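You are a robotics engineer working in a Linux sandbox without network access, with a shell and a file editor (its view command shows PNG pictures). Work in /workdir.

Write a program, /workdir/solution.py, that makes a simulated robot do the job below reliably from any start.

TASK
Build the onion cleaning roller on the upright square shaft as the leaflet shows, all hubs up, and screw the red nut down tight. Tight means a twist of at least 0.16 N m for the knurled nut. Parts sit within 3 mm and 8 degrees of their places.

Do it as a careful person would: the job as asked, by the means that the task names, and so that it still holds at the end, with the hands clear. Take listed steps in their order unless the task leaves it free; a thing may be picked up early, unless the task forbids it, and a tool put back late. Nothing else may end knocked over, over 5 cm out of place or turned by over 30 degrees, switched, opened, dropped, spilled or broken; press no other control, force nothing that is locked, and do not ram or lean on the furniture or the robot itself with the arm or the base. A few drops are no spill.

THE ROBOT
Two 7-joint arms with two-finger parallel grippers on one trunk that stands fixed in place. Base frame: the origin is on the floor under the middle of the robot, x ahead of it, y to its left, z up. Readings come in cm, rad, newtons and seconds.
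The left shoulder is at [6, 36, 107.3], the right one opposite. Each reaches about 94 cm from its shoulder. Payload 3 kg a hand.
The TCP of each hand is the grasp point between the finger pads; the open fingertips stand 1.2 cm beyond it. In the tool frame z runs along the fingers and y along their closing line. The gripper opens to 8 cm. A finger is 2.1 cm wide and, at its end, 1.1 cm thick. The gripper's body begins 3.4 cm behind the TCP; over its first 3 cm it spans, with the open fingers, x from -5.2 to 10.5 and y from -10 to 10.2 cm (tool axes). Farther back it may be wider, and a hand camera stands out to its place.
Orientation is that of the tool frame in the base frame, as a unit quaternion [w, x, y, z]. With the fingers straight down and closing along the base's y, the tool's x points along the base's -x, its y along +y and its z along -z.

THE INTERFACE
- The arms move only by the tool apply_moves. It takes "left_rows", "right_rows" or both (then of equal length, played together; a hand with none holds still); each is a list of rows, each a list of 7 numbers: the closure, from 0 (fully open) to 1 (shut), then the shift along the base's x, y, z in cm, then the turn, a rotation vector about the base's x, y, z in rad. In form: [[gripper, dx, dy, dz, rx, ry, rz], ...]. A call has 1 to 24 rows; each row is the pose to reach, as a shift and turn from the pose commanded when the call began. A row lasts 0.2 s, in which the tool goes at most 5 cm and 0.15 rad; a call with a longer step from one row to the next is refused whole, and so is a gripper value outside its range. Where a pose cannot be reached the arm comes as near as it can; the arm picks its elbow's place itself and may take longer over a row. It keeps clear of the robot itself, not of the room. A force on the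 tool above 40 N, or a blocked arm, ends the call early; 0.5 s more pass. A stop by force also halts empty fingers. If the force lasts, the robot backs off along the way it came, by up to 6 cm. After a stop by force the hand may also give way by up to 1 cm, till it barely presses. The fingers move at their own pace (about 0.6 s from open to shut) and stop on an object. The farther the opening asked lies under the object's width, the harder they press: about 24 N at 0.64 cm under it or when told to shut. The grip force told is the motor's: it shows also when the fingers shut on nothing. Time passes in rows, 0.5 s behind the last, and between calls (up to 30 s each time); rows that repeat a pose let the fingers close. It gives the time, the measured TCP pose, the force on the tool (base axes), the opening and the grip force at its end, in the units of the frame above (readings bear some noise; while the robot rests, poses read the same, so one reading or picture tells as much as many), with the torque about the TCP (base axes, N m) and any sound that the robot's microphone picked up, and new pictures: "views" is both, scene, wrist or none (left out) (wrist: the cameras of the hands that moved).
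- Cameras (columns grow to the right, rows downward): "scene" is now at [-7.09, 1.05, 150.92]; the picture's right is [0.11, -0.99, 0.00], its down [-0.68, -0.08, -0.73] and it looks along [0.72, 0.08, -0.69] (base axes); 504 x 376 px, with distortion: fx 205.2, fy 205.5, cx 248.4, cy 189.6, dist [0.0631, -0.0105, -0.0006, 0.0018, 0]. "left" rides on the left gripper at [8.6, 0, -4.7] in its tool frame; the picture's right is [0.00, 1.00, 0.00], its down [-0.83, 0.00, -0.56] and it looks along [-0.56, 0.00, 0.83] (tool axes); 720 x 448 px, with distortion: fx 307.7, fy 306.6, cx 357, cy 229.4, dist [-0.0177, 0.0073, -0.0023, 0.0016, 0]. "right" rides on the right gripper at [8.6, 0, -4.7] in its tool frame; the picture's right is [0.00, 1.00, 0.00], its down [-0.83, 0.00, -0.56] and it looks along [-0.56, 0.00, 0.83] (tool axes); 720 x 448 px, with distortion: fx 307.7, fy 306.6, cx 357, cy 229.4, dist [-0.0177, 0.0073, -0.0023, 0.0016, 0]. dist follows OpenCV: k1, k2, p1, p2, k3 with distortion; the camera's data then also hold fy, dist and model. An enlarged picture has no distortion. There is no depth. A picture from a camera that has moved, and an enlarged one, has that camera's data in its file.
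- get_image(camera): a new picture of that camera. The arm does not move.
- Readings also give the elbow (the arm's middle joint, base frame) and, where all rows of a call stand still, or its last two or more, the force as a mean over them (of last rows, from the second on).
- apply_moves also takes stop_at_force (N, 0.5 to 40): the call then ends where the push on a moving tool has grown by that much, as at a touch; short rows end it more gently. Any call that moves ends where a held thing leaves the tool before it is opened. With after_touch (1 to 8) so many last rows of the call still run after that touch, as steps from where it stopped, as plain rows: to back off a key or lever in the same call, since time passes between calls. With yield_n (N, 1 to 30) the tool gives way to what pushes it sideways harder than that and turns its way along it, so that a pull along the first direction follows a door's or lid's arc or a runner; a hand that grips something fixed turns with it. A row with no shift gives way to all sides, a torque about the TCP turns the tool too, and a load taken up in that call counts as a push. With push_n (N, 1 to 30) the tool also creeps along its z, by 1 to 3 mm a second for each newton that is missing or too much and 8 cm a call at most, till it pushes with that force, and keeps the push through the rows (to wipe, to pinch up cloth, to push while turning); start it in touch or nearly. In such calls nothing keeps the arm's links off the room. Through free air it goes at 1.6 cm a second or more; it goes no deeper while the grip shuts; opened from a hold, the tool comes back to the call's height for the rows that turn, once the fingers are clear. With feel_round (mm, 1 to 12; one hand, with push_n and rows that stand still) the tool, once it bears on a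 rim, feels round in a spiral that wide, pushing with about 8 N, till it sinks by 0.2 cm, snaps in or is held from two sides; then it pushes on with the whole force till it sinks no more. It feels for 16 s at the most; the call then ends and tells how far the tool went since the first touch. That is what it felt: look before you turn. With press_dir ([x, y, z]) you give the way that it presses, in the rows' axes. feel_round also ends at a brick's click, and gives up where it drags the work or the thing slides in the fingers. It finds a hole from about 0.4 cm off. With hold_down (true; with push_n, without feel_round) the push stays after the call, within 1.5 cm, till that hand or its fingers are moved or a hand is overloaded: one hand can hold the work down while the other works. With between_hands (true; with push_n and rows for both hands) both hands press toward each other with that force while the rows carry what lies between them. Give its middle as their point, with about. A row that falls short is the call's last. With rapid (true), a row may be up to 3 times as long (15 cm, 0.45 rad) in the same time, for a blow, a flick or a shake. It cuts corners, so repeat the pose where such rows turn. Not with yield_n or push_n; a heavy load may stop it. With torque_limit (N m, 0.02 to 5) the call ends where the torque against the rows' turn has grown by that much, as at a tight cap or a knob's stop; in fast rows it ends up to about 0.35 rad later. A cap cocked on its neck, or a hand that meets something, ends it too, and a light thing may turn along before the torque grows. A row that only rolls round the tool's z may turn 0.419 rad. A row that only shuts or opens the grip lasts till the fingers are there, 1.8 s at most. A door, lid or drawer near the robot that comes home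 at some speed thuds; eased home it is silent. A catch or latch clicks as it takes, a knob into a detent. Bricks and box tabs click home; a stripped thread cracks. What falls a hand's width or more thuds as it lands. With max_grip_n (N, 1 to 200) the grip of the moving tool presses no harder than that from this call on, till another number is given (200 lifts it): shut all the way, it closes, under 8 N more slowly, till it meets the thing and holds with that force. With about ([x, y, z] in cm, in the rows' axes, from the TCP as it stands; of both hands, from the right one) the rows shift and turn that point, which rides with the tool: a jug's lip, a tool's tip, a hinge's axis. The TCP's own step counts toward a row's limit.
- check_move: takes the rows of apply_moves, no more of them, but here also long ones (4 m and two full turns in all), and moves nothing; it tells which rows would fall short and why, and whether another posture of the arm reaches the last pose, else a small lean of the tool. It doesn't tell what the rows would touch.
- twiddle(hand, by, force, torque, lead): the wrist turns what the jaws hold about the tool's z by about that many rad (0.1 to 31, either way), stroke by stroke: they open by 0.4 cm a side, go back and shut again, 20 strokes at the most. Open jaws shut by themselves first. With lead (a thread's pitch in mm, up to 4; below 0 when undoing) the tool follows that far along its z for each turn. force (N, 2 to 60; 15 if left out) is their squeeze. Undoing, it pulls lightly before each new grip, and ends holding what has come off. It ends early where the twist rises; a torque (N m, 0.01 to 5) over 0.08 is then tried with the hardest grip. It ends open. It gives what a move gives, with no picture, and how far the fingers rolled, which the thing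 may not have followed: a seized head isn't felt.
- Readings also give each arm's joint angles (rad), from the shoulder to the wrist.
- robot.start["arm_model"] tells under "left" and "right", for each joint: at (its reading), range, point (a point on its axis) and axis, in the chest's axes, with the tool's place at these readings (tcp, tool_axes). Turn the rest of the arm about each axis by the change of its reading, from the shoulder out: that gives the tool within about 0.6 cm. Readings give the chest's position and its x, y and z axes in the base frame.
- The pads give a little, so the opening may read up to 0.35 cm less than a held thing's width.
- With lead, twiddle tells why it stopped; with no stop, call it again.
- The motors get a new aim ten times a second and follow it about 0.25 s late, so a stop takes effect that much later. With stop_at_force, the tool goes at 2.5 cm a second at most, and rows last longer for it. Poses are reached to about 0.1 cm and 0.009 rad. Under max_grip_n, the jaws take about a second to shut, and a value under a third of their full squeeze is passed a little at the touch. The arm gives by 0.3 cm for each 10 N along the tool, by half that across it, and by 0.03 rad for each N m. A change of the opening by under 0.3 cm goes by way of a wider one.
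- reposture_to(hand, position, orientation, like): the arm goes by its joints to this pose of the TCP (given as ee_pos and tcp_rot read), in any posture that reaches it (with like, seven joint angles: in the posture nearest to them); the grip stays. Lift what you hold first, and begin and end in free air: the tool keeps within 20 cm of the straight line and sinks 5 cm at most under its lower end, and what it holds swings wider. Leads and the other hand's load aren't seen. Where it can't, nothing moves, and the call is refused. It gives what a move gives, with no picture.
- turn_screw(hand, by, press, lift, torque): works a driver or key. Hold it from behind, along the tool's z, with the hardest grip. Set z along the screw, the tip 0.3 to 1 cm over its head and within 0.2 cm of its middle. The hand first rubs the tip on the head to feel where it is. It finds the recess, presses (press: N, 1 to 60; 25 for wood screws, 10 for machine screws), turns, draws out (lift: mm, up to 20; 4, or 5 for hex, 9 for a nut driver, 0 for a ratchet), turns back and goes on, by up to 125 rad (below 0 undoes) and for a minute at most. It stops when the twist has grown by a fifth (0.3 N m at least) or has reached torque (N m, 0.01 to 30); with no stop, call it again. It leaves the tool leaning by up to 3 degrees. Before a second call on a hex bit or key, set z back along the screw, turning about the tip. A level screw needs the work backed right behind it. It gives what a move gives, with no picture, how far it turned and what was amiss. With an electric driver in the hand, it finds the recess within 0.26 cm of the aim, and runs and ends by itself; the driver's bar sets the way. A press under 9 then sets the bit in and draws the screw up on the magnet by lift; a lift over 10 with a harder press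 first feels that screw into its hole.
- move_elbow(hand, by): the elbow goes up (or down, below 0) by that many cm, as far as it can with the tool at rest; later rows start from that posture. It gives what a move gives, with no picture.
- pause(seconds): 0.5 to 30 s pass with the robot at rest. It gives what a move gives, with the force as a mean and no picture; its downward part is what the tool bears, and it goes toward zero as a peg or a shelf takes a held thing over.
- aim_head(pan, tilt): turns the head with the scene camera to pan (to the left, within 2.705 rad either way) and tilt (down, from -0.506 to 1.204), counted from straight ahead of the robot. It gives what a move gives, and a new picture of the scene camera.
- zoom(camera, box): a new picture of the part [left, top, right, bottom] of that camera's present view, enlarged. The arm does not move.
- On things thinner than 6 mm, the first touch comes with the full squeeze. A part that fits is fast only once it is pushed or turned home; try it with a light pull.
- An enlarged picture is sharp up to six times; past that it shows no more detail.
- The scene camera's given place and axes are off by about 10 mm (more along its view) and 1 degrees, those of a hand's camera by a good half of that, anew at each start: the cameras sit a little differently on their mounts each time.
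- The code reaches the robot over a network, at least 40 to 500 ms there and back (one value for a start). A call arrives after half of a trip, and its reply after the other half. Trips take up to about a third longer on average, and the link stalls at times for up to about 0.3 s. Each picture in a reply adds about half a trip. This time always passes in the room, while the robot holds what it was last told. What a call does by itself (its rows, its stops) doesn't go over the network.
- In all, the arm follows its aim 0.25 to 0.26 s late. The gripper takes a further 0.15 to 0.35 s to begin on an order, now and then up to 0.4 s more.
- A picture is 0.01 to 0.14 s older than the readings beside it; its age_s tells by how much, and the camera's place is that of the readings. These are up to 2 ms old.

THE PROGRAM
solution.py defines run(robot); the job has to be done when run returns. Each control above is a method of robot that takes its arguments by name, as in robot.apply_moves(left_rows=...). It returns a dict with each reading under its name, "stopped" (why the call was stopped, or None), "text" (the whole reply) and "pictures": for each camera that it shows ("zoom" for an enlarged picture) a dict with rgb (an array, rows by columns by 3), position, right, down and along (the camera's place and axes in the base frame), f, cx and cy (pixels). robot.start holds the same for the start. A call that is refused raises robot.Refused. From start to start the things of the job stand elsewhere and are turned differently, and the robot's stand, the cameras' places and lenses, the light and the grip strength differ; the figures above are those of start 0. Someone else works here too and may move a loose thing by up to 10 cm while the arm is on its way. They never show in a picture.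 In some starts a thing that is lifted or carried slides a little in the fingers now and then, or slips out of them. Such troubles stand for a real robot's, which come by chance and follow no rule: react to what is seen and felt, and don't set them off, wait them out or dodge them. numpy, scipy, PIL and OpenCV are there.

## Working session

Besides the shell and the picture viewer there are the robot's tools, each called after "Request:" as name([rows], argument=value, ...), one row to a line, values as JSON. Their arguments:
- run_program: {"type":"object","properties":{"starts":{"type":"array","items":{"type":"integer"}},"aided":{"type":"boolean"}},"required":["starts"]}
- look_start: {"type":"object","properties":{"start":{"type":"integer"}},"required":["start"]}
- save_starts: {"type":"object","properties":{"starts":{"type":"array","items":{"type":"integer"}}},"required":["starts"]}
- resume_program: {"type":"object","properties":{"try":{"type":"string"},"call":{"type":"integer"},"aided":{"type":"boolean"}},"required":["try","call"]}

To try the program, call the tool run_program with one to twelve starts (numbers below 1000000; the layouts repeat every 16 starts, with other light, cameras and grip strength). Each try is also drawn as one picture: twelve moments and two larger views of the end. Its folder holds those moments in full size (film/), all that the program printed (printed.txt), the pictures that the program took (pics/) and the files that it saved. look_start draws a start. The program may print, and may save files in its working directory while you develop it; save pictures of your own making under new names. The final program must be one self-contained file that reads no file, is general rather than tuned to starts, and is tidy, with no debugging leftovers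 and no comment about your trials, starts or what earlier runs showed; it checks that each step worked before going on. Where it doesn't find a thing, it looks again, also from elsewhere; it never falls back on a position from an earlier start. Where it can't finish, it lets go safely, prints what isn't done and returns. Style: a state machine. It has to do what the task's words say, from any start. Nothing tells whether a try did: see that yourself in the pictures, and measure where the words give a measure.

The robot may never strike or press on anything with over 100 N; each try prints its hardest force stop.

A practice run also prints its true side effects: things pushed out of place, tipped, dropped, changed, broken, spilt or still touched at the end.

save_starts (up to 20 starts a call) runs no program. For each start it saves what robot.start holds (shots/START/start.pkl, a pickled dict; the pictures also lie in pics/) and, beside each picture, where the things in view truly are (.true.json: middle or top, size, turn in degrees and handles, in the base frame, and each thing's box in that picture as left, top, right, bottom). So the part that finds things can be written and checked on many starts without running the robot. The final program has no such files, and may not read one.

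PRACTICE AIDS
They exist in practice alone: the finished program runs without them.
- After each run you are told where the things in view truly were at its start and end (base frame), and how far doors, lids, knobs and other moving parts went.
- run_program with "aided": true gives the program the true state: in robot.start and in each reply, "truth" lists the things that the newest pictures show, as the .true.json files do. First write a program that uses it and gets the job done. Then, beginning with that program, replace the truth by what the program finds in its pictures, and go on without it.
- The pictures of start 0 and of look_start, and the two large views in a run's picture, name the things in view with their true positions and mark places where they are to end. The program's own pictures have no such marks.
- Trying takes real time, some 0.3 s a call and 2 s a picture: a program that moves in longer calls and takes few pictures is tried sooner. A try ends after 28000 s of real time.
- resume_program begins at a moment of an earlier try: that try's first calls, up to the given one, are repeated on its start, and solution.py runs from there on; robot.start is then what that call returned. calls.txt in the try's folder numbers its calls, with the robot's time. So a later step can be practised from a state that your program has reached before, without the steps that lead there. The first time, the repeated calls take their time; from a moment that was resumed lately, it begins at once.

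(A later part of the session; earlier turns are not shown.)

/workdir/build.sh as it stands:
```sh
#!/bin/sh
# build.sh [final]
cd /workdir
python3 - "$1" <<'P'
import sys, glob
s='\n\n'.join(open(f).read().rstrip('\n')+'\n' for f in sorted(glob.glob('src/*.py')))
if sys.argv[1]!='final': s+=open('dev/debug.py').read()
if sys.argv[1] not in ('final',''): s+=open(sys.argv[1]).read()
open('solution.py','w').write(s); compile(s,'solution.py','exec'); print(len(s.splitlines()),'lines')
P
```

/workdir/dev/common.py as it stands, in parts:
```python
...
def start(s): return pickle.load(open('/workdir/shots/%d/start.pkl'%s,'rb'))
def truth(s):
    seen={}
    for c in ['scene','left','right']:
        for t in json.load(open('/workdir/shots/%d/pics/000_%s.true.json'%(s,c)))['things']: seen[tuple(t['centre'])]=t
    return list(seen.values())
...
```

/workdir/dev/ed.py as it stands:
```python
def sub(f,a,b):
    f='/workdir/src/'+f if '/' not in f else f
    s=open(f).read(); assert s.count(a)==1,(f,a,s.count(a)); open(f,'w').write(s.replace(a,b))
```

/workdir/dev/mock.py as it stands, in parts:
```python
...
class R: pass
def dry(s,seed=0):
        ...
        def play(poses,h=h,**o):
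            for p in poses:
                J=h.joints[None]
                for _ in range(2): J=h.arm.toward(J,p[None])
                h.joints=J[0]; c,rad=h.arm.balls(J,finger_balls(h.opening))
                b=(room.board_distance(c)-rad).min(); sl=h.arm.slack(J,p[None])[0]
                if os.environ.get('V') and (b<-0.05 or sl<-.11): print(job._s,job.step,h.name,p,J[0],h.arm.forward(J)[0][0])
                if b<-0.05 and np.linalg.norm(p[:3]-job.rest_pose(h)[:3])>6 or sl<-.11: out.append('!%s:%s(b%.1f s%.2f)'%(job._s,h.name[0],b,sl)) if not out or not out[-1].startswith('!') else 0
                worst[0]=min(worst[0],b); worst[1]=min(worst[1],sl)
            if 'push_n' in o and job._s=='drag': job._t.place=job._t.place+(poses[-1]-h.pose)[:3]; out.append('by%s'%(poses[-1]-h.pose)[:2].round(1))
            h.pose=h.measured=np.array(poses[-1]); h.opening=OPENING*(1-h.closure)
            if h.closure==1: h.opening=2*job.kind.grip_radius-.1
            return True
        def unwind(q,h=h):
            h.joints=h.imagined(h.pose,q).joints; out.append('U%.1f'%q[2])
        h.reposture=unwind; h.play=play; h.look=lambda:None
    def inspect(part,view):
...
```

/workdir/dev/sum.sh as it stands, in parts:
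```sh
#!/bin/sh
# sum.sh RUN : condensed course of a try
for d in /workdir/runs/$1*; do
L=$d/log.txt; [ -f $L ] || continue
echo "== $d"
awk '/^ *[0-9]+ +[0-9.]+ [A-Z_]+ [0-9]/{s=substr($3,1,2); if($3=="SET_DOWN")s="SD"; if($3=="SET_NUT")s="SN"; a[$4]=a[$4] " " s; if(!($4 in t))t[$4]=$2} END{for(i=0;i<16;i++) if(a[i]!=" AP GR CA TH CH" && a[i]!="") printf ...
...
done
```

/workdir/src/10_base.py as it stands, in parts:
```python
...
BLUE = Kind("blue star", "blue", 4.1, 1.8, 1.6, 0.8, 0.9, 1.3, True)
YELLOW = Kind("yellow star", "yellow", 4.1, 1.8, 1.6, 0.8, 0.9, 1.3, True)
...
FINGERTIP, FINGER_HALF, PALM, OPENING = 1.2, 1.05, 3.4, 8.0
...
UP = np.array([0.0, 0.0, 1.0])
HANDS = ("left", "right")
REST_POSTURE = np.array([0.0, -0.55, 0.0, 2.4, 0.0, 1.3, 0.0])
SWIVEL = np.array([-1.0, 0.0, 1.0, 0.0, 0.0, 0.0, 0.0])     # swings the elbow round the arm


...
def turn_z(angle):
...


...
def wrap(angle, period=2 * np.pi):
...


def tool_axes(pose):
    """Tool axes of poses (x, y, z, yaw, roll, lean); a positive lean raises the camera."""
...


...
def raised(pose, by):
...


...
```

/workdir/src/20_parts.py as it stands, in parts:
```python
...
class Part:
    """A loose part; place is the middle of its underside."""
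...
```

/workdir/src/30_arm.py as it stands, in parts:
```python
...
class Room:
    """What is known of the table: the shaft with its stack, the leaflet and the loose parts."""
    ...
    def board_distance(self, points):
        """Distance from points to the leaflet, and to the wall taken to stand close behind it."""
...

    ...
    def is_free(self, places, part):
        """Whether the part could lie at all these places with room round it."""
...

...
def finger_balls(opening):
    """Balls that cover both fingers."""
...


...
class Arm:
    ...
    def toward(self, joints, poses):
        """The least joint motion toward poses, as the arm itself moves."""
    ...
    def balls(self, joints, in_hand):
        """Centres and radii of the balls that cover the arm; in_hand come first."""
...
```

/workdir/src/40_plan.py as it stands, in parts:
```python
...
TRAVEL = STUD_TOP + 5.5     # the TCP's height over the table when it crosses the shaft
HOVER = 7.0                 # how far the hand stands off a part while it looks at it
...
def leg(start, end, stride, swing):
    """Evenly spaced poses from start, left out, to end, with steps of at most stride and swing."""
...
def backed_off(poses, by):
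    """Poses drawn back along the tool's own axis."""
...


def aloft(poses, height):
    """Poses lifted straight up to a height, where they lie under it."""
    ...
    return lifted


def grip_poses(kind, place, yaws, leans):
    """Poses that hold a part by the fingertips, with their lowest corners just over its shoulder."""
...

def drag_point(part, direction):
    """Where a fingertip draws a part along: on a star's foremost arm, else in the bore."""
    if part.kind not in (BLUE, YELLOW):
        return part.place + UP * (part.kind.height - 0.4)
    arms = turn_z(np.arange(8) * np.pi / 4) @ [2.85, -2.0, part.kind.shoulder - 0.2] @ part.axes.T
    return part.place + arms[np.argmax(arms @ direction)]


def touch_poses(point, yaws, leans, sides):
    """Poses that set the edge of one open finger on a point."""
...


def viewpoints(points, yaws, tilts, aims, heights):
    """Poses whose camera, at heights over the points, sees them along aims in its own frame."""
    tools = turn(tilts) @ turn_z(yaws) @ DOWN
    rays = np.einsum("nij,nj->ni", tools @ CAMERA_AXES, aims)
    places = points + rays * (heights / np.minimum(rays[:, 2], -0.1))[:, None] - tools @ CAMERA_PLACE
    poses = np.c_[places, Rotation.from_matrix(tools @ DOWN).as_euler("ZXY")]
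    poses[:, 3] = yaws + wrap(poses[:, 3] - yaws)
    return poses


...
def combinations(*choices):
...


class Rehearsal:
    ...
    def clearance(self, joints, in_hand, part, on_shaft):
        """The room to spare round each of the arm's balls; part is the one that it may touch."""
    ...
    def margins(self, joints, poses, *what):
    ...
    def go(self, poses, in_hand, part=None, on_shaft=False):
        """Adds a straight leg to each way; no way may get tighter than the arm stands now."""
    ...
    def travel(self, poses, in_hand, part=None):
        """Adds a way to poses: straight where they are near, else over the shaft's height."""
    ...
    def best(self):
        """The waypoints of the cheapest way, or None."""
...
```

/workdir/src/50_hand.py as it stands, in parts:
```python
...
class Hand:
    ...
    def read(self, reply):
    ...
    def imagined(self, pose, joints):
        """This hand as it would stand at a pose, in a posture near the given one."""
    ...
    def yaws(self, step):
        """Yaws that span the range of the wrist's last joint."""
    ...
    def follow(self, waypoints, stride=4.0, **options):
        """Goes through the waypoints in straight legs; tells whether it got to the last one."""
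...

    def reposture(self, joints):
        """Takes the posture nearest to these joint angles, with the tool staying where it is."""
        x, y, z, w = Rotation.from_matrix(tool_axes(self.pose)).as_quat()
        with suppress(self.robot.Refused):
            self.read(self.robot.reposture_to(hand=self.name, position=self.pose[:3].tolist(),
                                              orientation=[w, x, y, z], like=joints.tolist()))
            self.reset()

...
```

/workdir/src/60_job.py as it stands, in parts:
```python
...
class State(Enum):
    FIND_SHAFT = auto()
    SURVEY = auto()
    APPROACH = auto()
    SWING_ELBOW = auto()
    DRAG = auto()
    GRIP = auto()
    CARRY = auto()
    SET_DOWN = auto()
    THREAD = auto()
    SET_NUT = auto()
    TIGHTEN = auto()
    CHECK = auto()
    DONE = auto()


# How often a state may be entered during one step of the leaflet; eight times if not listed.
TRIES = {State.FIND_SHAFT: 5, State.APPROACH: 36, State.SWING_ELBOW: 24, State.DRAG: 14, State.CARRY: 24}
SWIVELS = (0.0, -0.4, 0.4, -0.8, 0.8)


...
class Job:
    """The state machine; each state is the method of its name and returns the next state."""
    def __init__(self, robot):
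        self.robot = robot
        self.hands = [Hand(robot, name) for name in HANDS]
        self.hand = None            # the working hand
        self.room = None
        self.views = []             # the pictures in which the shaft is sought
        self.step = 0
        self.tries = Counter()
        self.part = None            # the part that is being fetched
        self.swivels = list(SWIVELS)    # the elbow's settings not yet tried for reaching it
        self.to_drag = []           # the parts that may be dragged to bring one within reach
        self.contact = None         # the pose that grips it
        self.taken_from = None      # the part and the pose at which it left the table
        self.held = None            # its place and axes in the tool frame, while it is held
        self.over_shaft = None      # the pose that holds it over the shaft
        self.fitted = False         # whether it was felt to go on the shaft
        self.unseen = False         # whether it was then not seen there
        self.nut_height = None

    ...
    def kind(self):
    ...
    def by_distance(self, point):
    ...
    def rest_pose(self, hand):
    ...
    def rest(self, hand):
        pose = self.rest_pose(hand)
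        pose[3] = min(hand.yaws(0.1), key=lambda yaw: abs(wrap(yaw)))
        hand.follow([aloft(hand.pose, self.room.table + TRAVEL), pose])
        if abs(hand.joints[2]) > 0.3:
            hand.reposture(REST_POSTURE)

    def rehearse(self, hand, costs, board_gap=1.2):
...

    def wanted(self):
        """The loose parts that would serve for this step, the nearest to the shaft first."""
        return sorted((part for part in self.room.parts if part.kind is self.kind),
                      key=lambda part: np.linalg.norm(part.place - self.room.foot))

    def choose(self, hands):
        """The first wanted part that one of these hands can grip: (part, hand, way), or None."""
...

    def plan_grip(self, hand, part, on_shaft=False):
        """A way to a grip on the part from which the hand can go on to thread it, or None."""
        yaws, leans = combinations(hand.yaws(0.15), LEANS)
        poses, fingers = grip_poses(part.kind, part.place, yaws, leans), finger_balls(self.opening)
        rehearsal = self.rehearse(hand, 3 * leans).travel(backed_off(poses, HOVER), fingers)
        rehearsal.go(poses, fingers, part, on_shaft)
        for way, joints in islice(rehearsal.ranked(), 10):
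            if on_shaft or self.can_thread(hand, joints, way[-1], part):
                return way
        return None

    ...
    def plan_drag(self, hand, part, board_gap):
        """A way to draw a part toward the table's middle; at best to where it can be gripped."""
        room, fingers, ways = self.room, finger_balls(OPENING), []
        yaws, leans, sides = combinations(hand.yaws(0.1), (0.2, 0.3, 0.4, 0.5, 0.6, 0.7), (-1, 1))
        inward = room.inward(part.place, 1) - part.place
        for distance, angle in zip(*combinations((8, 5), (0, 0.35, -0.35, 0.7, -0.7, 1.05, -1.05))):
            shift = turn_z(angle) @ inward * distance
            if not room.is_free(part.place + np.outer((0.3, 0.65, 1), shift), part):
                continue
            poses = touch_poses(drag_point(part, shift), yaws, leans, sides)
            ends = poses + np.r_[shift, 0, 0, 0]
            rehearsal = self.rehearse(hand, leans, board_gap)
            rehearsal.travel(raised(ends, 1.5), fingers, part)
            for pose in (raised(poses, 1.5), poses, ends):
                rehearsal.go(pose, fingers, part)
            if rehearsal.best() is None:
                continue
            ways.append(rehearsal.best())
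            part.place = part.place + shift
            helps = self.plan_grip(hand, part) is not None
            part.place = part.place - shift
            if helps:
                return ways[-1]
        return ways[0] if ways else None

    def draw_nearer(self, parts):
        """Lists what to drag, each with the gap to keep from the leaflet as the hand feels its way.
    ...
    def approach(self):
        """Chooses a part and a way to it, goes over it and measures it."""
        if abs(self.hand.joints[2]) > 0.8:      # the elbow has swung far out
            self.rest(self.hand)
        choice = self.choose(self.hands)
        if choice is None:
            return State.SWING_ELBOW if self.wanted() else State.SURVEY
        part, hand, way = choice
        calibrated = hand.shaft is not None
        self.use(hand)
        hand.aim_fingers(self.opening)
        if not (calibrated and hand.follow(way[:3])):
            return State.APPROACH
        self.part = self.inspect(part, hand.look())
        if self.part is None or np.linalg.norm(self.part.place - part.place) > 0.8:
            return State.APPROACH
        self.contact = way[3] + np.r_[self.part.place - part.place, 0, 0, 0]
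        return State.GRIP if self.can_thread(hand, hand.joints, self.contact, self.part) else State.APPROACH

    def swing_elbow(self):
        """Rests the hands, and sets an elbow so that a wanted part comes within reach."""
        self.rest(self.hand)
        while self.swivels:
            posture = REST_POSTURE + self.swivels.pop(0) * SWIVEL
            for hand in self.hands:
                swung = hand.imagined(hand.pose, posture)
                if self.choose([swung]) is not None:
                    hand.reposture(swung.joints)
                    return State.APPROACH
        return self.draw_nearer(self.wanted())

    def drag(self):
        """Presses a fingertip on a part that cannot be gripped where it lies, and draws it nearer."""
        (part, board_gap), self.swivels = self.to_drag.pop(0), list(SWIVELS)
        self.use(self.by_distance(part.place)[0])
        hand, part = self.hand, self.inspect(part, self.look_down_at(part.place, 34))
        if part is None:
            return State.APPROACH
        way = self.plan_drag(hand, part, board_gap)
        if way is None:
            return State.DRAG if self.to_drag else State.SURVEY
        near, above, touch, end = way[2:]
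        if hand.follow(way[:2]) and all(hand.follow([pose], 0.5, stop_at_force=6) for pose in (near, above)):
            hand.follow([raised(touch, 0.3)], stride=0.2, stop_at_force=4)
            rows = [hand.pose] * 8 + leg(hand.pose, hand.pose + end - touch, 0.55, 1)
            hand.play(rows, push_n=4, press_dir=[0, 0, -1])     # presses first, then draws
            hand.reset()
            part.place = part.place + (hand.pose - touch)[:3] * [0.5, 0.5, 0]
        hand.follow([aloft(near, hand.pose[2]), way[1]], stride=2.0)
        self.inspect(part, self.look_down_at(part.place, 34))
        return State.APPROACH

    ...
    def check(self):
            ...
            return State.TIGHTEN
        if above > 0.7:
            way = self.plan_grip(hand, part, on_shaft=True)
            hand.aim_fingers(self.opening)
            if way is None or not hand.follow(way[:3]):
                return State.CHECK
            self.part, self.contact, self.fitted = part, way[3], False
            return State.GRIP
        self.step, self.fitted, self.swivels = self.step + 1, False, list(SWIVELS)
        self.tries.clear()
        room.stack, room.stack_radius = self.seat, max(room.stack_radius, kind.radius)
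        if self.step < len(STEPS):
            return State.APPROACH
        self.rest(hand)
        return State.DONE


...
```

```bash
cd /workdir; PYTHONPATH=dev python3 - <<'E'
from ed import sub
import re
sub('10_base.py','''REST_POSTURE = np.array([0.0, -0.55, 0.0, 2.4, 0.0, 1.3, 0.0])
SWIVEL = np.array([-1.0, 0.0, 1.0, 0.0, 0.0, 0.0, 0.0])     # swings the elbow round the arm
''','''PLAIN_POSTURE = [0.0, -0.2, 0.0, 2.1, 0.0, 1.3, 0.0]
''')
sub('50_hand.py','''    def reposture(self, joints):
        """Takes the posture nearest to these joint angles, with the tool staying where it is."""
''','''    def unwind(self):
        """Brings the elbow back over the arm, with the tool staying where it is."""
''')
sub('50_hand.py','like=joints.tolist()))','like=PLAIN_POSTURE))')
sub('60_job.py','''        pose = self.rest_pose(hand)
        pose[3] = min(hand.yaws(0.1), key=lambda yaw: abs(wrap(yaw)))
        hand.follow([aloft(hand.pose, self.room.table + TRAVEL), pose])
        if abs(hand.joints[2]) > 0.3:
            hand.reposture(REST_POSTURE)
''','''        """Takes a hand out of the way; on the way there, its elbow is brought in."""
        if self.is_resting(hand):
            return
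        pose = self.rest_pose(hand)
        pose[3] = min(hand.yaws(0.1), key=lambda yaw: abs(wrap(yaw)))
        hand.follow([aloft(hand.pose, self.room.table + TRAVEL), pose + np.r_[11, 0, 0, 0, 0, 0]])
        if abs(hand.joints[2]) > 0.2:
            hand.unwind()
        hand.follow([pose])

    def is_resting(self, hand):
        return np.linalg.norm((hand.pose - self.rest_pose(hand))[:3]) < 2
''')
sub('60_job.py','''    SWING_ELBOW = auto()
''','')
sub('60_job.py','''State.APPROACH: 36, State.SWING_ELBOW: 24, State.DRAG: 14, State.CARRY: 24}
SWIVELS = (0.0, -0.4, 0.4, -0.8, 0.8)
''','''State.APPROACH: 36, State.DRAG: 18, State.CARRY: 24}
''')
sub('60_job.py','''        self.swivels = list(SWIVELS)    # the elbow's settings not yet tried for reaching it
''','')
s=open('src/60_job.py').read()
a=s.index('    def swing_elbow'); b=s.index('    def drag(self)'); s=s[:a]+s[b:]
open('src/60_job.py','w').write(s)
sub('60_job.py','''        (part, board_gap), self.swivels = self.to_drag.pop(0), list(SWIVELS)
''','''        part, board_gap = self.to_drag.pop(0)
''')
sub('60_job.py','''        self.step, self.fitted, self.swivels = self.step + 1, False, list(SWIVELS)
''','''        self.step, self.fitted = self.step + 1, False
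''')
s=open('src/60_job.py').read()
a=s.index('    def wanted'); b=s.index('    def plan_grip'); s=s[:a]+'''    def choose(self, parts):
        """The first of these parts that a hand can grip, as (part, hand, way), or None."""
        for part in parts:
            for hand in self.by_distance(part.place):
                way = self.plan_grip(hand, part)
                if way is not None:
                    return part, hand, way
        return None

'''+s[b:]
open('src/60_job.py','w').write(s)
sub('60_job.py','''        choice = self.choose(self.hands)
        if choice is None:
            return State.SWING_ELBOW if self.wanted() else State.SURVEY
''','''        parts = sorted((part for part in self.room.parts if part.kind is self.kind),
                       key=lambda part: np.linalg.norm(part.place - self.room.foot))
        if not parts:
            return State.SURVEY
        choice = self.choose(parts)
        if choice is None:
            if self.is_resting(self.hand):
                return self.draw_nearer(parts)
            self.rest(self.hand)    # more may be in reach from there
            return State.APPROACH
''')
sub('dev/mock.py','''        def unwind(q,h=h):
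            h.joints=h.imagined(h.pose,q).joints; out.append('U%.1f'%q[2])
        h.reposture=unwind''','''        def unwind(h=h):
            h.joints=h.imagined(h.pose,np.array(PLAIN_POSTURE)).joints; out.append('U')
        h.unwind=unwind''')
sub('dev/mock.py','if b<-0.05 and np.linalg.norm(p[:3]-job.rest_pose(h)[:3])>6 or sl<-.11: out','if b<-0.05 or sl<-.11: out')
E
./build.sh; cd dev; (python3 mock.py 14 0 1 2 3 4 5 > /tmp/m1.txt 2>&1 &  python3 mock.py 6 7 8 9 10 11 12 13 15 > /tmp/m2.txt 2>&1; wait); cat /tmp/m1.txt /tmp/m2.txt | cut -c1-700
```

```text
1580 lines
14 0 **STUCK 8 drag did not succeed** 133 [0.52 0.04] U 2:[ 78. -14.]0.60 A4 DRAG4[ 90. -11.] by[-6.7  4.3] A4 4:[83. -7.]0.45 A8 DRAG8[ 93. -44.] DRAG8[ 92. -25.] by[-8. -0.] A8 A8 DRAG8[ 93. -44.] by[-1.6  4.7] A8 A8 DRAG8[ 91. -39.] DRAG8[ 84. -25.] by[-7.5 -2.8] A8 U A8 DRAG8[ 91. -39.] DRAG8[ 76. -28.] by[-7.9 -1.2] A8 A8 DRAG8[ 91. -39.] DRAG8[ 91. -39.] SURVEY8 A8 A8 DRAG8[ 91. -39.] DRAG8[ 91. -39.] SURVEY8 A8 U A8 DRAG8[ 91. -39.] DRAG8[ 91. -39.] SURVEY8 A8 A8 DRAG8[ 91. -39.] DRAG8[ 91. -39.] SURVEY8 A8 A8 DRAG8[ 91. -39.] DRAG8[ 91. -39.] SURVEY8 A8 U A8 DRAG8[ 91. -39.]
0 0 ok 25 [1.68 0.02] U U
1 0 ok 21 [2.23 0.27] U U 14:[ 90. -26.]0.45
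2 0 ok 22 [2.24 0.23] U U 8:[89. 33.]0.45 U
3 0 ok 22 [2.07 0.12] U 8:[92. 30.]0.45 14:[ 92. -26.]0.45 U
4 0 ok 21 [1.48 0.07] A1 1:[81. -5.]0.60 U 14:[ 91. -24.]0.60 U
5 0 ok 19 [2.65 0.07] U U U
6 0 ok 21 [2.27 0.23] U 6:[80. 11.]0.60 U U
7 0 ok 22 [2.74 0.18] U 8:[92. 33.]0.45
8 0 ok 27 [0.87 0.11] U A8 DRAG8[94. 31.] by[-7.7 -2.1] A8 U 14:[ 90. -26.]0.45 U
9 0 ok 26 [2.06 0.07] U 2:[81.  7.]0.75 8:[92. 34.]0.60 U
10 0 ok 22 [2.68 0.2 ] U 8:[92. 33.]0.45
11 0 ok 20 [1.56 0.04] 1:[81. -2.]0.45 8:[93. 34.]0.45 U
12 0 ok 22 [2.37 0.01] U U U
13 0 ok 21 [1.65 0.06] U 8:[91. 31.]0.60 U 14:[ 88. -26.]0.60
15 0 ok 34 [2.25 0.1 ] 1:[80.  8.]0.60 2:[75. 25.]0.45 8:[90. 44.]0.60 U U 15:[ 74. -18.]0.60
```

```bash
cd /workdir/dev; cat > t33.py <<'E'
from common import *
L=pickle.load(open('/workdir/dev/layouts.pkl','rb'))
class R: pass
s=14
r=R(); r.start=start(s); job=Job(r); P,B=L[s]; P=P.copy(); P[2]=74; B=B.copy(); B[2]=74
room=job.room=Room(P,B)
h=job.hands[1]; job.hand=h; job.step=8; room.stack=job.seat; room.stack_radius=4.1
ty=[t for t in truth(14) if t['name']=='yellow star' and t['centre'][1]<-40][0]['yaw']
for pos in ((92.8,-43.6),(91.2,-38.9)):
    part=Part(YELLOW,np.r_[pos,74.],1,turn_z(np.radians(ty))); room.parts=[part]
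    hand=h.imagined(np.r_[88,-39,99.3,2.65,0,.6],np.array([0,.75,0,1.3,-.6,.7,-2.2])); print(hand.joints)
    fingers=finger_balls(OPENING)
    yaws, leans, sides = combinations(hand.yaws(0.1), (0.2, 0.3, 0.4, 0.5, 0.6, 0.7), (-1, 1))
    inward = room.inward(part.place, 1) - part.place
    for distance, angle in zip(*combinations((8, 5), (0, 0.35, -0.35, 0.7, -0.7, 1.05, -1.05,-1.4))):
        shift = turn_z(angle) @ inward * distance
        if not room.is_free(part.place + np.outer((0.3, 0.65, 1), shift), part): continue
        pt=drag_point(part, shift)
        poses = touch_poses(pt, yaws, leans, sides)
        ends = poses + np.r_[shift, 0, 0, 0]
        rehearsal = job.rehearse(hand, leans, -0.6)
        rehearsal.travel(raised(ends, 1.5), fingers, part); n=[len(rehearsal.alive)]
        for pose in (raised(poses, 1.5), poses, ends):
            rehearsal.go(pose, fingers, part); n.append(len(rehearsal.alive))
        print(pos,shift,'pt',pt,n,rehearsal.least[rehearsal.alive].max(initial=-9), rehearsal.best() and rehearsal.best()[-2])
E
python3 t33.py
```

```text
[-0.06  0.72  0.05  1.38 -0.57  0.56 -2.26]
(92.8, -43.6) [-2.51  7.6   0.  ] pt [ 92.14 -40.18  74.6 ] [26, 3, 2, 1] 0.04169681231458244 [ 90.66 -35.86  76.06   3.55   0.     0.4 ]
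(92.8, -43.6) [-1.57  4.75  0.  ] pt [ 92.14 -40.18  74.6 ] [24, 10, 8, 6] 0.7733866097302371 [ 91.1  -35.74  76.06   3.45   0.     0.4 ]
(92.8, -43.6) [-7.03 -3.82  0.  ] pt [ 89.38 -44.26  74.6 ] [0, 0, 0, 0] -9.0 None
(92.8, -43.6) [-4.39 -2.39  0.  ] pt [ 89.38 -44.26  74.6 ] [0, 0, 0, 0] -9.0 None
(92.8, -43.6) [0.25 8.   0.  ] pt [ 92.14 -40.18  74.6 ] [19, 5, 4, 2] 0.19681540909217077 [ 91.1  -35.74  76.06   3.45   0.     0.4 ]
(92.8, -43.6) [0.16 5.   0.  ] pt [ 92.14 -40.18  74.6 ] [17, 10, 9, 6] 0.7707856963120416 [ 91.1  -35.74  76.06   3.45   0.     0.4 ]
(92.8, -43.6) [2.98 7.43 0.  ] pt [ 94.75 -40.72  74.6 ] [0, 0, 0, 0] -9.0 None
(92.8, -43.6) [1.86 4.64 0.  ] pt [ 94.75 -40.72  74.6 ] [0, 0, 0, 0] -9.0 None
[-0.06  0.72  0.05  1.38 -0.57  0.56 -2.26]
(91.2, -38.9) [-0.57  7.98  0.  ] pt [ 90.54 -35.48  74.6 ] [32, 0, 0, 0] -9.0 None
(91.2, -38.9) [-0.36  4.99  0.  ] pt [ 90.54 -35.48  74.6 ] [25, 0, 0, 0] -9.0 None
(91.2, -38.9) [2.2  7.69 0.  ] pt [ 93.15 -36.02  74.6 ] [0, 0, 0, 0] -9.0 None
(91.2, -38.9) [1.38 4.81 0.  ] pt [ 93.15 -36.02  74.6 ] [14, 2, 2, 1] 0.19821878617999977 [ 91.4  -31.81  76.1    3.55   0.     0.6 ]
```

```bash
cd /workdir/dev; cat >> t33.py <<'E'
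shift=np.array([-0.36,4.99,0]); pt=drag_point(part,shift); poses = touch_poses(pt, yaws, leans, sides); ends = poses + np.r_[shift, 0, 0, 0]
reh = job.rehearse(hand, leans, -0.6); reh.travel(raised(ends, 1.5), fingers, part)
idx=reh.alive; q=reh.joints[idx]; T=poses[idx]
for _ in range(8): q=hand.arm.toward(q,T)
m=reh.margins(q,T,fingers,part,False)
for i in range(len(idx)): print(T[i],sides[idx[i]],q[i],'min %.2f ball %d'%(m[i].min(),m[i].argmin()-len(fingers)), 'n',m.shape[1]-len(fingers))
E
python3 t33.py | tail -26
```

```text
(91.2, -38.9) [1.38 4.81 0.  ] pt [ 93.15 -36.02  74.6 ] [14, 2, 2, 1] 0.19821878617999977 [ 91.4  -31.81  76.1    3.55   0.     0.6 ]
[ 87.66 -39.04  76.01   2.35   0.     0.3 ] -1 [-0.05  1.25  0.07  0.92 -0.39  0.78 -2.13] min -1.57 ball 21 n 53
[ 88.03 -39.31  76.01   2.45   0.     0.3 ] -1 [-0.07  1.26  0.09  0.92 -0.39  0.76 -2.24] min -1.74 ball 25 n 53
[ 88.42 -39.54  76.01   2.55   0.     0.3 ] -1 [-0.09  1.27  0.12  0.9  -0.39  0.74 -2.36] min -1.22 ball 18 n 53
[ 88.84 -39.73  76.01   2.65   0.     0.3 ] -1 [-0.1   1.29  0.14  0.88 -0.39  0.73 -2.47] min -1.89 ball 26 n 53
[ 90.63 -40.06  76.01   3.05   0.     0.3 ] -1 [-0.15  1.43  0.27  0.65 -0.35  0.79 -2.99] min -1.57 ball 35 n 53
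[ 91.08 -40.03  76.01   3.15   0.     0.3 ] -1 [-0.1   1.53  0.2   0.44 -0.21  0.88 -3.17] min -1.07 ball 52 n 53
[ 87.92 -39.22  76.06   2.45   0.     0.4 ] -1 [-0.04  1.21  0.04  1.03 -0.48  0.63 -2.13] min -1.83 ball 21 n 53
[ 88.3  -39.46  76.06   2.55   0.     0.4 ] -1 [-0.06  1.22  0.06  1.03 -0.48  0.6  -2.24] min -1.27 ball 25 n 53
[ 88.71 -39.66  76.06   2.65   0.     0.4 ] -1 [-0.09  1.23  0.09  1.02 -0.47  0.57 -2.37] min -1.68 ball 26 n 53
[ 90.94 -40.03  76.06   3.15   0.     0.4 ] -1 [-0.2   1.35  0.3   0.84 -0.39  0.59 -3.06] min -2.15 ball 35 n 53
[ 91.39 -39.97  76.06   3.25   0.     0.4 ] -1 [-0.21  1.4   0.34  0.76 -0.37  0.63 -3.21] min -1.39 ball 29 n 53
[ 91.83 -39.86  76.06   3.35   0.     0.4 ] -1 [-0.21  1.47  0.39  0.63 -0.34  0.7  -3.36] min -0.91 ball 30 n 53
[ 92.26 -39.71  76.06   3.45   0.     0.4 ] -1 [-0.14  1.59  0.3   0.38 -0.16  0.82 -3.56] min -1.43 ball 52 n 53
[ 88.64 -31.33  76.06   3.65   0.     0.4 ] 1 [-0.25  1.29  0.47  1.03 -0.38  0.56 -3.54] min -0.06 ball 52 n 53
[ 88.58 -39.59  76.08   2.65   0.     0.5 ] -1 [-0.06  1.19  0.03  1.11 -0.57  0.44 -2.23] min -1.52 ball 26 n 53
[ 91.24 -39.98  76.08   3.25   0.     0.5 ] -1 [-0.25  1.34  0.35  0.93 -0.41  0.43 -3.17] min -2.47 ball 35 n 53
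[ 91.69 -39.89  76.08   3.35   0.     0.5 ] -1 [-0.27  1.39  0.41  0.86 -0.38  0.48 -3.34] min -1.37 ball 30 n 53
[ 92.12 -39.75  76.08   3.45   0.     0.5 ] -1 [-0.27  1.44  0.46  0.76 -0.35  0.54 -3.5 ] min -1.44 ball 30 n 53
[ 88.51 -31.4   76.08   3.65   0.     0.5 ] 1 [-0.3   1.28  0.51  1.13 -0.39  0.41 -3.56] min -0.18 ball 52 n 53
[ 88.45 -39.52  76.1    2.65   0.     0.6 ] -1 [-0.01  1.18 -0.07  1.17 -0.68  0.32 -2.06] min -1.42 ball 26 n 53
[ 91.54 -39.92  76.1    3.35   0.     0.6 ] -1 [-0.31  1.36  0.43  0.97 -0.41  0.31 -3.33] min -2.28 ball 39 n 53
[ 91.98 -39.8   76.1    3.45   0.     0.6 ] -1 [-0.33  1.41  0.51  0.9  -0.38  0.37 -3.51] min -2.26 ball 39 n 53
[ 87.93 -39.21  76.1    2.55   0.     0.7 ] -1 [ 0.09  1.17 -0.2   1.2  -0.84  0.3  -1.73] min -1.72 ball 25 n 53
[ 88.32 -39.45  76.1    2.65   0.     0.7 ] -1 [ 0.06  1.18 -0.19  1.2  -0.82  0.22 -1.85] min -1.40 ball 26 n 53
[ 91.84 -39.84  76.1    3.45   0.     0.7 ] -1 [-0.39  1.42  0.56  0.98 -0.42  0.23 -3.52] min -3.51 ball 39 n 53
```

```bash
cd /workdir/dev; cat > t34.py <<'E'
from common import *
L=pickle.load(open('/workdir/dev/layouts.pkl','rb'))
class R: pass
s=14
r=R(); r.start=start(s); job=Job(r); P,B=L[s]; P=P.copy(); P[2]=74; B=B.copy(); B[2]=74
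room=job.room=Room(P,B)
h=job.hands[1]; job.hand=h; job.step=8; room.stack=job.seat; room.stack_radius=4.1
ty=[t for t in truth(14) if t['name']=='yellow star' and t['centre'][1]<-40][0]['yaw']
for sw in map(float,sys.argv[1:]):
  hand=h.imagined(np.r_[55,-36,116.4,0,0,0],np.array(PLAIN_POSTURE)+sw*np.array([-1,0,1,0,0,0,0])); print(sw,hand.joints)
  for x in (89,91,93):
    row=[]
    for y in range(-44,-25,2):
        part=Part(YELLOW,np.r_[x,y,74.],1,turn_z(np.radians(ty))); room.parts=[part]
        yaws, leans = combinations(hand.yaws(0.1), np.arange(.2,.8,.1))
        poses, fingers = grip_poses(part.kind, part.place, yaws, leans), finger_balls(job.opening)
        reh = job.rehearse(hand, 0*leans, -1).travel(backed_off(poses, HOVER), fingers)
        reh.go(poses, fingers, part)
        if len(reh.alive):
            c=reh.clearance(reh.joints[reh.alive],fingers,part,False); cb=hand.arm.balls(reh.joints[reh.alive],fingers); b=(room.board_distance(cb[0])-cb[1]).min(1)
            i=np.argmax(b); row.append('%5.1f(%4.1f,%.1f)'%(b[i],*poses[reh.alive[i],[3,5]]))
        else: row.append('    -          ')
    print(x,' '.join(row),flush=True)
E
(python3 t34.py -0.6 -0.3 > /tmp/a.txt & python3 t34.py 0 0.3 0.6 >/tmp/b.txt; wait); cat /tmp/a.txt /tmp/b.txt
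```

```text
-0.6 [ 0.6  -0.26 -0.54  2.08 -0.14  1.3   0.11]
89     -               -               -            -0.3( 3.3,0.2)   0.4( 3.3,0.2)   1.7( 3.4,0.2)   2.3( 3.4,0.2)   3.8(-2.2,0.4)   5.5(-2.2,0.4)   7.0(-2.3,0.5)
91     -               -               -            -0.3( 3.2,0.3)   0.4( 3.2,0.3)   1.3( 3.2,0.3)   2.2( 3.3,0.4)   3.5(-2.4,0.6)   5.2(-2.4,0.6)   6.8(-2.4,0.6)
93     -               -               -            -0.8( 3.3,0.5)   0.4( 3.3,0.5)   1.6( 3.3,0.5)   2.7( 3.3,0.5)   3.2(-2.5,0.7)   4.6(-2.5,0.7)   5.0(-2.5,0.8)
-0.3 [ 0.3  -0.23 -0.27  2.08 -0.07  1.29  0.05]
89     -               -               -            -0.2( 3.4,0.2)   1.2( 3.4,0.2)   2.4( 3.5,0.2)   3.1( 3.5,0.2)   4.1( 3.5,0.2)   5.3(-2.1,0.4)   7.1(-2.1,0.4)
91     -               -               -            -0.3( 3.2,0.3)   1.2( 3.3,0.3)   2.0( 3.3,0.3)   2.8( 3.4,0.4)   4.5( 3.5,0.4)   5.0(-2.3,0.6)   6.7(-2.3,0.6)
93     -               -               -            -0.8( 3.3,0.5)   0.5( 3.4,0.5)   1.9( 3.4,0.5)   3.2( 3.4,0.5)   4.2( 3.4,0.5)   3.4(-2.6,0.8)   5.0(-2.6,0.8)
0.0 [-0.   -0.22  0.    2.08 -0.    1.29  0.  ]
89     -               -               -            -0.3( 3.4,0.2)   1.2( 3.4,0.2)   2.4( 3.5,0.2)   3.1( 3.5,0.2)   4.3( 3.6,0.3)   5.0( 3.6,0.3)   6.5(-2.1,0.5)
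91     -               -               -            -0.3( 3.2,0.3)   0.5( 3.5,0.4)   2.1( 3.5,0.4)   3.3( 3.5,0.4)   3.9( 3.4,0.4)   4.5(-2.2,0.6)   5.6(-2.4,0.7)
93     -               -               -            -0.5( 3.4,0.5)   0.5( 3.4,0.5)   1.9( 3.4,0.5)   2.7( 3.3,0.5)   3.7( 3.2,0.5)   3.7( 3.0,0.8)   5.0(-2.5,0.8)
0.3 [-0.3  -0.23  0.27  2.08  0.07  1.29 -0.05]
89     -               -               -            -0.2( 2.1,0.5)   1.2( 3.4,0.2)   2.5( 3.6,0.2)   3.1( 3.5,0.2)   3.6( 3.5,0.2)   4.5(-2.1,0.5)   4.8(-2.1,0.6)
91     -               -               -            -0.9( 3.4,0.4)   0.5( 3.5,0.4)   1.8( 3.5,0.4)   2.3( 3.4,0.4)   3.0( 3.3,0.4)   3.7( 3.2,0.4)   4.8(-2.3,0.7)
93     -               -               -            -0.5( 3.4,0.5)   0.6( 3.5,0.5)   1.8( 3.5,0.5)   2.4( 3.2,0.5)   2.9( 3.2,0.5)   3.9( 2.9,0.8)   3.9(-2.4,0.8)
0.6 [-0.6  -0.26  0.54  2.08  0.14  1.3  -0.11]
89     -               -            -0.9( 2.0,0.7)  -0.2( 2.1,0.6)   1.2( 3.4,0.2)   2.2( 3.5,0.2)   2.7( 3.5,0.2)   3.2( 3.4,0.2)   3.5( 3.0,0.7)   3.7(-2.4,0.8)
91     -               -               -            -0.3( 2.2,0.7)   0.5( 2.3,0.6)   1.3( 3.4,0.4)   2.1( 2.6,0.8)   2.8( 2.8,0.4)   2.8( 3.2,0.4)   3.2( 3.7,0.4)
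93     -               -               -            -0.8( 3.3,0.5)   0.5( 3.4,0.5)   1.7( 3.4,0.5)   2.1( 3.2,0.5)   2.9( 2.8,0.7)   2.8( 2.9,0.8)   2.6( 3.6,0.6)
```

```bash
cd /workdir/dev; cat > t35.py <<'E'
exec(open('t34.py').read().split('for sw in')[0])
fingers=finger_balls(OPENING); room.parts=[]
for sw in (-.6,-.3,0,.3):
  hand=h.imagined(np.r_[55,-36,116.4,0,0,0],np.array(PLAIN_POSTURE)+sw*np.array([-1,0,1,0,0,0,0])); print(sw,hand.joints)
  for pt in ([92.14,-40.18,74.6],[91.5,-35.2,74.6],[91,-30.2,74.6]):
    yaws, leans, sides = combinations((3.0,3.15,3.3,3.45), (0.4,), (1,))
    T=touch_poses(np.array(pt),yaws,leans,sides)
    q=np.tile(hand.joints,(len(T),1)); S0=np.tile(hand.pose,(len(T),1))
    for p in leg(S0,aloft(T,104.4),3.5,.25)+leg(aloft(T,104.4),T,3.5,.25): q=hand.arm.toward(hand.arm.toward(q,p),p)
    reh = job.rehearse(hand, leans, 0); m=reh.margins(q,T,fingers,None,False)
    print('  ',pt,' | '.join('%.2f q3 %.2f q4 %.2f q7 %.2f: %.1f b%d'%(T[i,3],q[i,2],q[i,3],q[i,6],m[i].min(),m[i].argmin()-len(fingers)) for i in range(len(T))))
E
python3 t35.py
```

```text
-0.6 [ 0.6  -0.26 -0.54  2.08 -0.14  1.3   0.11]
   [92.14, -40.18, 74.6] 3.00 q3 -0.19 q4 0.42 q7 -2.98: -6.0 b52 | 3.15 q3 -0.12 q4 0.50 q7 -3.18: -0.7 b52 | 3.30 q3 -0.07 q4 0.71 q7 -3.41: 0.5 b52 | 3.45 q3 -0.03 q4 0.79 q7 -3.62: -0.6 b52
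   [91.5, -35.2, 74.6] 3.00 q3 -0.14 q4 0.85 q7 -2.91: -6.0 b52 | 3.15 q3 -0.12 q4 0.68 q7 -3.11: -1.4 b44 | 3.30 q3 -0.07 q4 0.81 q7 -3.33: -0.8 b44 | 3.45 q3 -0.03 q4 0.88 q7 -3.55: -0.1 b52
   [91, -30.2, 74.6] 3.00 q3 -0.16 q4 0.82 q7 -2.83: -6.0 b52 | 3.15 q3 -0.12 q4 0.68 q7 -3.03: -5.1 b44 | 3.30 q3 -0.07 q4 0.82 q7 -3.24: -4.6 b44 | 3.45 q3 -0.03 q4 0.90 q7 -3.46: -3.8 b44
-0.3 [ 0.3  -0.23 -0.27  2.08 -0.07  1.29  0.05]
   [92.14, -40.18, 74.6] 3.00 q3 0.05 q4 0.42 q7 -2.93: -6.0 b52 | 3.15 q3 0.06 q4 0.50 q7 -3.13: -0.7 b52 | 3.30 q3 0.10 q4 0.71 q7 -3.33: 0.6 b52 | 3.45 q3 0.14 q4 0.80 q7 -3.53: -0.0 b52
   [91.5, -35.2, 74.6] 3.00 q3 -0.03 q4 0.84 q7 -2.83: -6.0 b52 | 3.15 q3 0.06 q4 0.68 q7 -3.03: -0.3 b44 | 3.30 q3 0.10 q4 0.81 q7 -3.24: 0.4 b44 | 3.45 q3 0.14 q4 0.88 q7 -3.45: 0.5 b52
   [91, -30.2, 74.6] 3.00 q3 -0.01 q4 0.82 q7 -2.74: -6.0 b52 | 3.15 q3 0.06 q4 0.68 q7 -2.95: -4.0 b44 | 3.30 q3 0.10 q4 0.82 q7 -3.14: -3.3 b44 | 3.45 q3 0.14 q4 0.90 q7 -3.35: -2.5 b44
0 [-0.   -0.22  0.    2.08 -0.    1.29  0.  ]
   [92.14, -40.18, 74.6] 3.00 q3 0.24 q4 0.78 q7 -2.80: -6.0 b52 | 3.15 q3 0.27 q4 0.48 q7 -3.07: -0.8 b52 | 3.30 q3 0.30 q4 0.70 q7 -3.24: 0.5 b52 | 3.45 q3 0.33 q4 0.79 q7 -3.44: 0.5 b52
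   [91.5, -35.2, 74.6] 3.00 q3 0.15 q4 0.82 q7 -2.74: -6.0 b52 | 3.15 q3 0.26 q4 0.66 q7 -2.96: 0.3 b52 | 3.30 q3 0.29 q4 0.80 q7 -3.14: 1.1 b52 | 3.45 q3 0.33 q4 0.88 q7 -3.34: 1.1 b52
   [91, -30.2, 74.6] 3.00 q3 0.19 q4 0.73 q7 -2.67: -6.0 b52 | 3.15 q3 0.26 q4 0.66 q7 -2.87: -2.9 b43 | 3.30 q3 0.29 q4 0.80 q7 -3.04: -2.2 b43 | 3.45 q3 0.33 q4 0.89 q7 -3.24: -1.5 b43
0.3 [-0.3  -0.23  0.27  2.08  0.07  1.29 -0.05]
   [92.14, -40.18, 74.6] 3.00 q3 0.25 q4 0.83 q7 -2.77: -6.0 b52 | 3.15 q3 0.48 q4 0.44 q7 -3.03: -1.1 b52 | 3.30 q3 0.50 q4 0.68 q7 -3.16: 0.4 b52 | 3.45 q3 0.53 q4 0.78 q7 -3.35: 0.7 b35
   [91.5, -35.2, 74.6] 3.00 q3 0.39 q4 0.71 q7 -2.68: -6.0 b52 | 3.15 q3 0.47 q4 0.64 q7 -2.89: 0.1 b52 | 3.30 q3 0.50 q4 0.78 q7 -3.05: 0.9 b52 | 3.45 q3 0.52 q4 0.86 q7 -3.24: 1.3 b52
   [91, -30.2, 74.6] 3.00 q3 0.41 q4 0.61 q7 -2.63: -6.0 b52 | 3.15 q3 0.47 q4 0.64 q7 -2.81: -2.1 b43 | 3.30 q3 0.50 q4 0.78 q7 -2.96: -1.1 b43 | 3.45 q3 0.53 q4 0.87 q7 -3.14: -0.5 b42
```

```bash
cd /workdir; PYTHONPATH=dev python3 - <<'E'
from ed import sub
s=open('src/40_plan.py').read()
a=s.index('def drag_point'); b=s.index('def viewpoints')
s=s[:a]+'''def drag_points(part, direction):
    """Where a fingertip may draw a part along: in its bore, or on a star's foremost arm."""
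    points = [UP * (part.kind.height - 0.4)]
    if part.kind in (BLUE, YELLOW):
        arms = turn_z(np.arange(8) * np.pi / 4) @ [2.85, -2.0, part.kind.shoulder - 0.2] @ part.axes.T
        points.append(arms[np.argmax(arms @ direction)])
    return part.place + points


def touch_poses(point, yaws, leans, sides):
    """Poses that set the edge of one open finger on a point."""
    poses = np.c_[np.zeros((len(yaws), 3)), yaws, 0 * yaws, leans]
    tip = np.c_[0.15 - FINGER_HALF + 0 * sides, sides * (OPENING / 2 + 0.55), FINGERTIP + 0 * sides]
    poses[:, :3] = point - np.einsum("nij,nj->ni", tool_axes(poses), tip)
    return poses


'''+s[b:]
open('src/40_plan.py','w').write(s)
sub('60_job.py','''            poses = touch_poses(drag_point(part, shift), yaws, leans, sides)
''','''            poses = np.concatenate([touch_poses(point, yaws, leans, sides)
                                    for point in drag_points(part, shift)])
''')
sub('60_job.py','self.rehearse(hand, leans, board_gap)','self.rehearse(hand, poses[:, 5], board_gap)')
E
./build.sh; cd dev; (python3 mock.py 14  > /tmp/m1.txt 2>&1 &  python3 mock.py 14:5 8 > /tmp/m2.txt 2>&1; wait); cat /tmp/m1.txt /tmp/m2.txt | cut -c1-700
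```

```text
1582 lines
14 0 ok 145 [0.66 0.02] U 2:[ 78. -14.]0.60 A4 DRAG4[ 90. -11.] by[-6.7  4.3] A4 4:[83. -7.]0.45 A8 DRAG8[ 93. -44.] DRAG8[ 92. -25.] by[-4.7 -1.7] A8 A8 DRAG8[ 93. -44.] DRAG8[ 87. -27.] by[-8.   0.5] A8 U A8 DRAG8[ 93. -44.] by[-2.5  7.6] A8 A8 DRAG8[ 90. -36.] by[-2.4  4.4] A8 U U A14 15:[ 36. -26.]0.45
14 5 ok 51 [0.77 0.05] U 4:[88. -8.]0.75 U A8 DRAG8[ 92. -41.] DRAG8[ 90. -27.] by[-5.   0.3] A8 A8 DRAG8[ 92. -41.] by[-0.2  8. ] A8 8:[ 92. -33.]0.45 U U 14:[ 30. -39.]0.45 15:[ 35. -23.]0.45
8 0 ok 27 [0.87 0.11] U A8 DRAG8[94. 31.] by[-7.7 -2.1] A8 U 14:[ 90. -26.]0.45 U
```

Request:
run_program(starts=[30,15], aided=true)

```text
start 30: the program ran to its end; ended at 1241 s after 367 calls; force stops 0; side effects: none; picture: runs/017_start30/film.png
truly, at the start (base frame, cm): ball bearing middle [62.8, -30.9, 74.6], turned -138.0 degrees; end flange middle [54.2, -25.4, 74.6], turned -162.0 degrees; blue star middle [77.7, -13.8, 74.9], turned -171.0 degrees; white spacer middle [54.5, -15.1, 74.5], turned 172.0 degrees; yellow star middle [90.2, -11.4, 74.9], turned -164.0 degrees; white spacer middle [48.1, -10.7, 74.5], turned 163.0 degrees; blue star middle [91.9, -25.3, 74.9], turned -162.0 degrees; white spacer middle [40.9, -8.5, 74.5], turned -168.0 degrees; yellow star middle [92.8, -43.6, 74.9], turned -179.0 degrees; white spacer middle [31.8, -10.9, 74.5], turned 169.0 degrees; blue star middle [80.9, -28.7, 74.9], turned 180.0 degrees; end flange middle [44.2, -27.2, 74.6], turned -161.0 degrees; ball bearing middle [44.0, -17.8, 74.6], turned -173.0 degrees; white spacer middle [37.4, -17.7, 74.5], turned 169.0 degrees; drive pulley middle [33.9, -38.4, 74.8], turned 167.0 degrees; knurled nut middle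 [36.0, -25.7, 74.8], turned -6.0 degrees
truly, at the end (base frame, cm): ball bearing middle [64.0, -17.5, 77.0], turned -116.0 degrees; end flange middle [64.0, -17.5, 78.2], turned 180.0 degrees; blue star middle [64.0, -17.5, 79.8], turned -180.0 degrees; white spacer middle [64.0, -17.5, 81.2], turned 166.0 degrees; yellow star middle [64.0, -17.5, 82.7], turned 179.0 degrees; white spacer middle [64.0, -17.5, 84.1], turned 165.0 degrees; blue star middle [64.0, -17.5, 91.3], turned -180.0 degrees; white spacer middle [64.0, -17.5, 87.0], turned 168.0 degrees; yellow star middle [64.0, -17.5, 88.4], turned 180.0 degrees; white spacer middle [64.0, -17.5, 95.2], turned 147.0 degrees; blue star middle [64.0, -17.5, 85.5], turned 180.0 degrees; end flange middle [64.0, -17.5, 92.8], turned 179.0 degrees; ball bearing middle [64.0, -17.5, 94.1], turned -173.0 degrees; white spacer middle [64.0, -17.5, 89.9], turned -145.0 degrees; drive pulley middle [64.0, -17.5, 96.6], turned 180.0 degrees; knurled nut middle [64.0, -17.5, 98.2], turned -51.0 degrees
calls 367 sim 1241.2 real 1211 cpu 258

start 15: the program ran to its end; ended at 1162 s after 344 calls; force stops 0; side effects: none; picture: runs/017_start15/film.png
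truly, at the start (base frame, cm): ball bearing middle [69.3, 2.6, 74.6], turned -80.0 degrees; end flange middle [80.1, 7.9, 74.6], turned -104.0 degrees; blue star middle [63.0, 27.5, 74.9], turned -75.0 degrees; white spacer middle [61.0, 3.9, 74.5], turned -94.0 degrees; yellow star middle [63.6, 39.0, 74.9], turned -98.0 degrees; white spacer middle [58.9, -2.2, 74.5], turned -103.0 degrees; blue star middle [75.5, 41.2, 74.9], turned -85.0 degrees; white spacer middle [58.4, -9.5, 74.5], turned -86.0 degrees; yellow star middle [90.2, 43.9, 74.9], turned -68.0 degrees; white spacer middle [59.2, -18.6, 74.5], turned -91.0 degrees; blue star middle [74.9, 25.2, 74.9], turned -97.0 degrees; end flange middle [78.1, -4.6, 74.6], turned -112.0 degrees; ball bearing middle [70.5, -9.1, 74.6], turned -96.0 degrees; white spacer middle [68.5, -16.4, 74.5], turned -115.0 degrees; drive pulley middle [86.5, -18.0, 74.8], turned -88.0 degrees; knurled nut middle [74.4, -17.6, 74.8], turned 86.0 degrees
truly, at the end (base frame, cm): ball bearing middle [67.5, 14.0, 77.0], turned -52.0 degrees; end flange middle [67.5, 14.0, 78.2], turned -90.0 degrees; blue star middle [67.5, 14.0, 85.5], turned -90.0 degrees; white spacer middle [67.5, 14.0, 81.2], turned -71.0 degrees; yellow star middle [67.5, 14.1, 82.7], turned -90.0 degrees; white spacer middle [67.4, 14.0, 84.1], turned -74.0 degrees; blue star middle [67.5, 14.0, 91.3], turned -90.0 degrees; white spacer middle [67.5, 14.0, 87.0], turned -63.0 degrees; yellow star middle [67.5, 14.0, 88.4], turned -90.0 degrees; white spacer middle [67.5, 14.0, 95.2], turned -47.0 degrees; blue star middle [67.5, 14.0, 79.8], turned -90.0 degrees; end flange middle [67.5, 14.0, 92.8], turned -90.0 degrees; ball bearing middle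 [67.5, 14.0, 94.1], turned -73.0 degrees; white spacer middle [67.5, 14.0, 89.9], turned -70.0 degrees; drive pulley middle [67.5, 14.0, 96.6], turned -90.0 degrees; knurled nut middle [67.5, 14.0, 98.2], turned 132.0 degrees
calls 344 sim 1162.0 real 1091 cpu 171
```

```bash
cd /workdir; dev/sum.sh 017
```

```text
== /workdir/runs/017_start15
0(0): FI SU AP GR CA TH CH | 1(156): AP GR CA CA CH SU AP GR CA TH CH | 4(340): AP GR CA CA CH SU AP GR CA TH CH | 15(881): AP GR CA SN TI CH | 
  62  177.9    move left 17 {} [73.97, 9.58, 104.48] stopped in row 12 (left hand): the held thing left the tool; the commanded pose is now the measured one thud
 131  361.4    move left 20 {} [63.38, 38.85, 99.61] stopped in row 7 (left hand): the held thing left the tool; the commanded pose is now the measured one 
  78  222.0    reposture_to  None t: 222.0; 250  700.1    reposture_to  None t: 700.1; 320  895.3    reposture_to  None t: 895.3; 337 1005.1    twiddle  None t: 1005.1 | fingers rolled: 17.104 | strokes: 6; 338 1070.3    twiddle  None t: 1070.3 | fingers rolled: 15.708 | strokes: 6; 339 1150.0    twiddle  the twist at the wrist rose to the torque asked for t: 1150.0 | fingers rolled: 13.073;
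touches: 1
calls 344 sim 1162.0 real 1091 cpu 171
== /workdir/runs/017_start30
0(0): FI SU AP GR CA TH CH | 4(196): AP DR AP GR CA TH CH | 8(414): AP AP DR DR AP AP DR DR AP AP DR AP AP DR DR AP AP DR AP GR CA TH CH | 15(1022): AP GR CA SN TI CH | 
   2   12.8    reposture_to  None t: 12.8;  84  204.9    reposture_to  None t: 204.9; 158  421.1    reposture_to  None t: 421.1; 274  859.8    reposture_to  None t: 859.8; 360 1122.2    twiddle  None t: 1122.2 | fingers rolled: 16.581 | strokes: 6; 361 1186.9    twiddle  None t: 1186.9 | fingers rolled: 15.708 | strokes: 6; 362 1232.3    twiddle  the twist at the wrist rose to the torque asked for t: 1232.3 | fingers rolled: 4.992 ;
touches: 1
calls 367 sim 1241.2 real 1211 cpu 258
```

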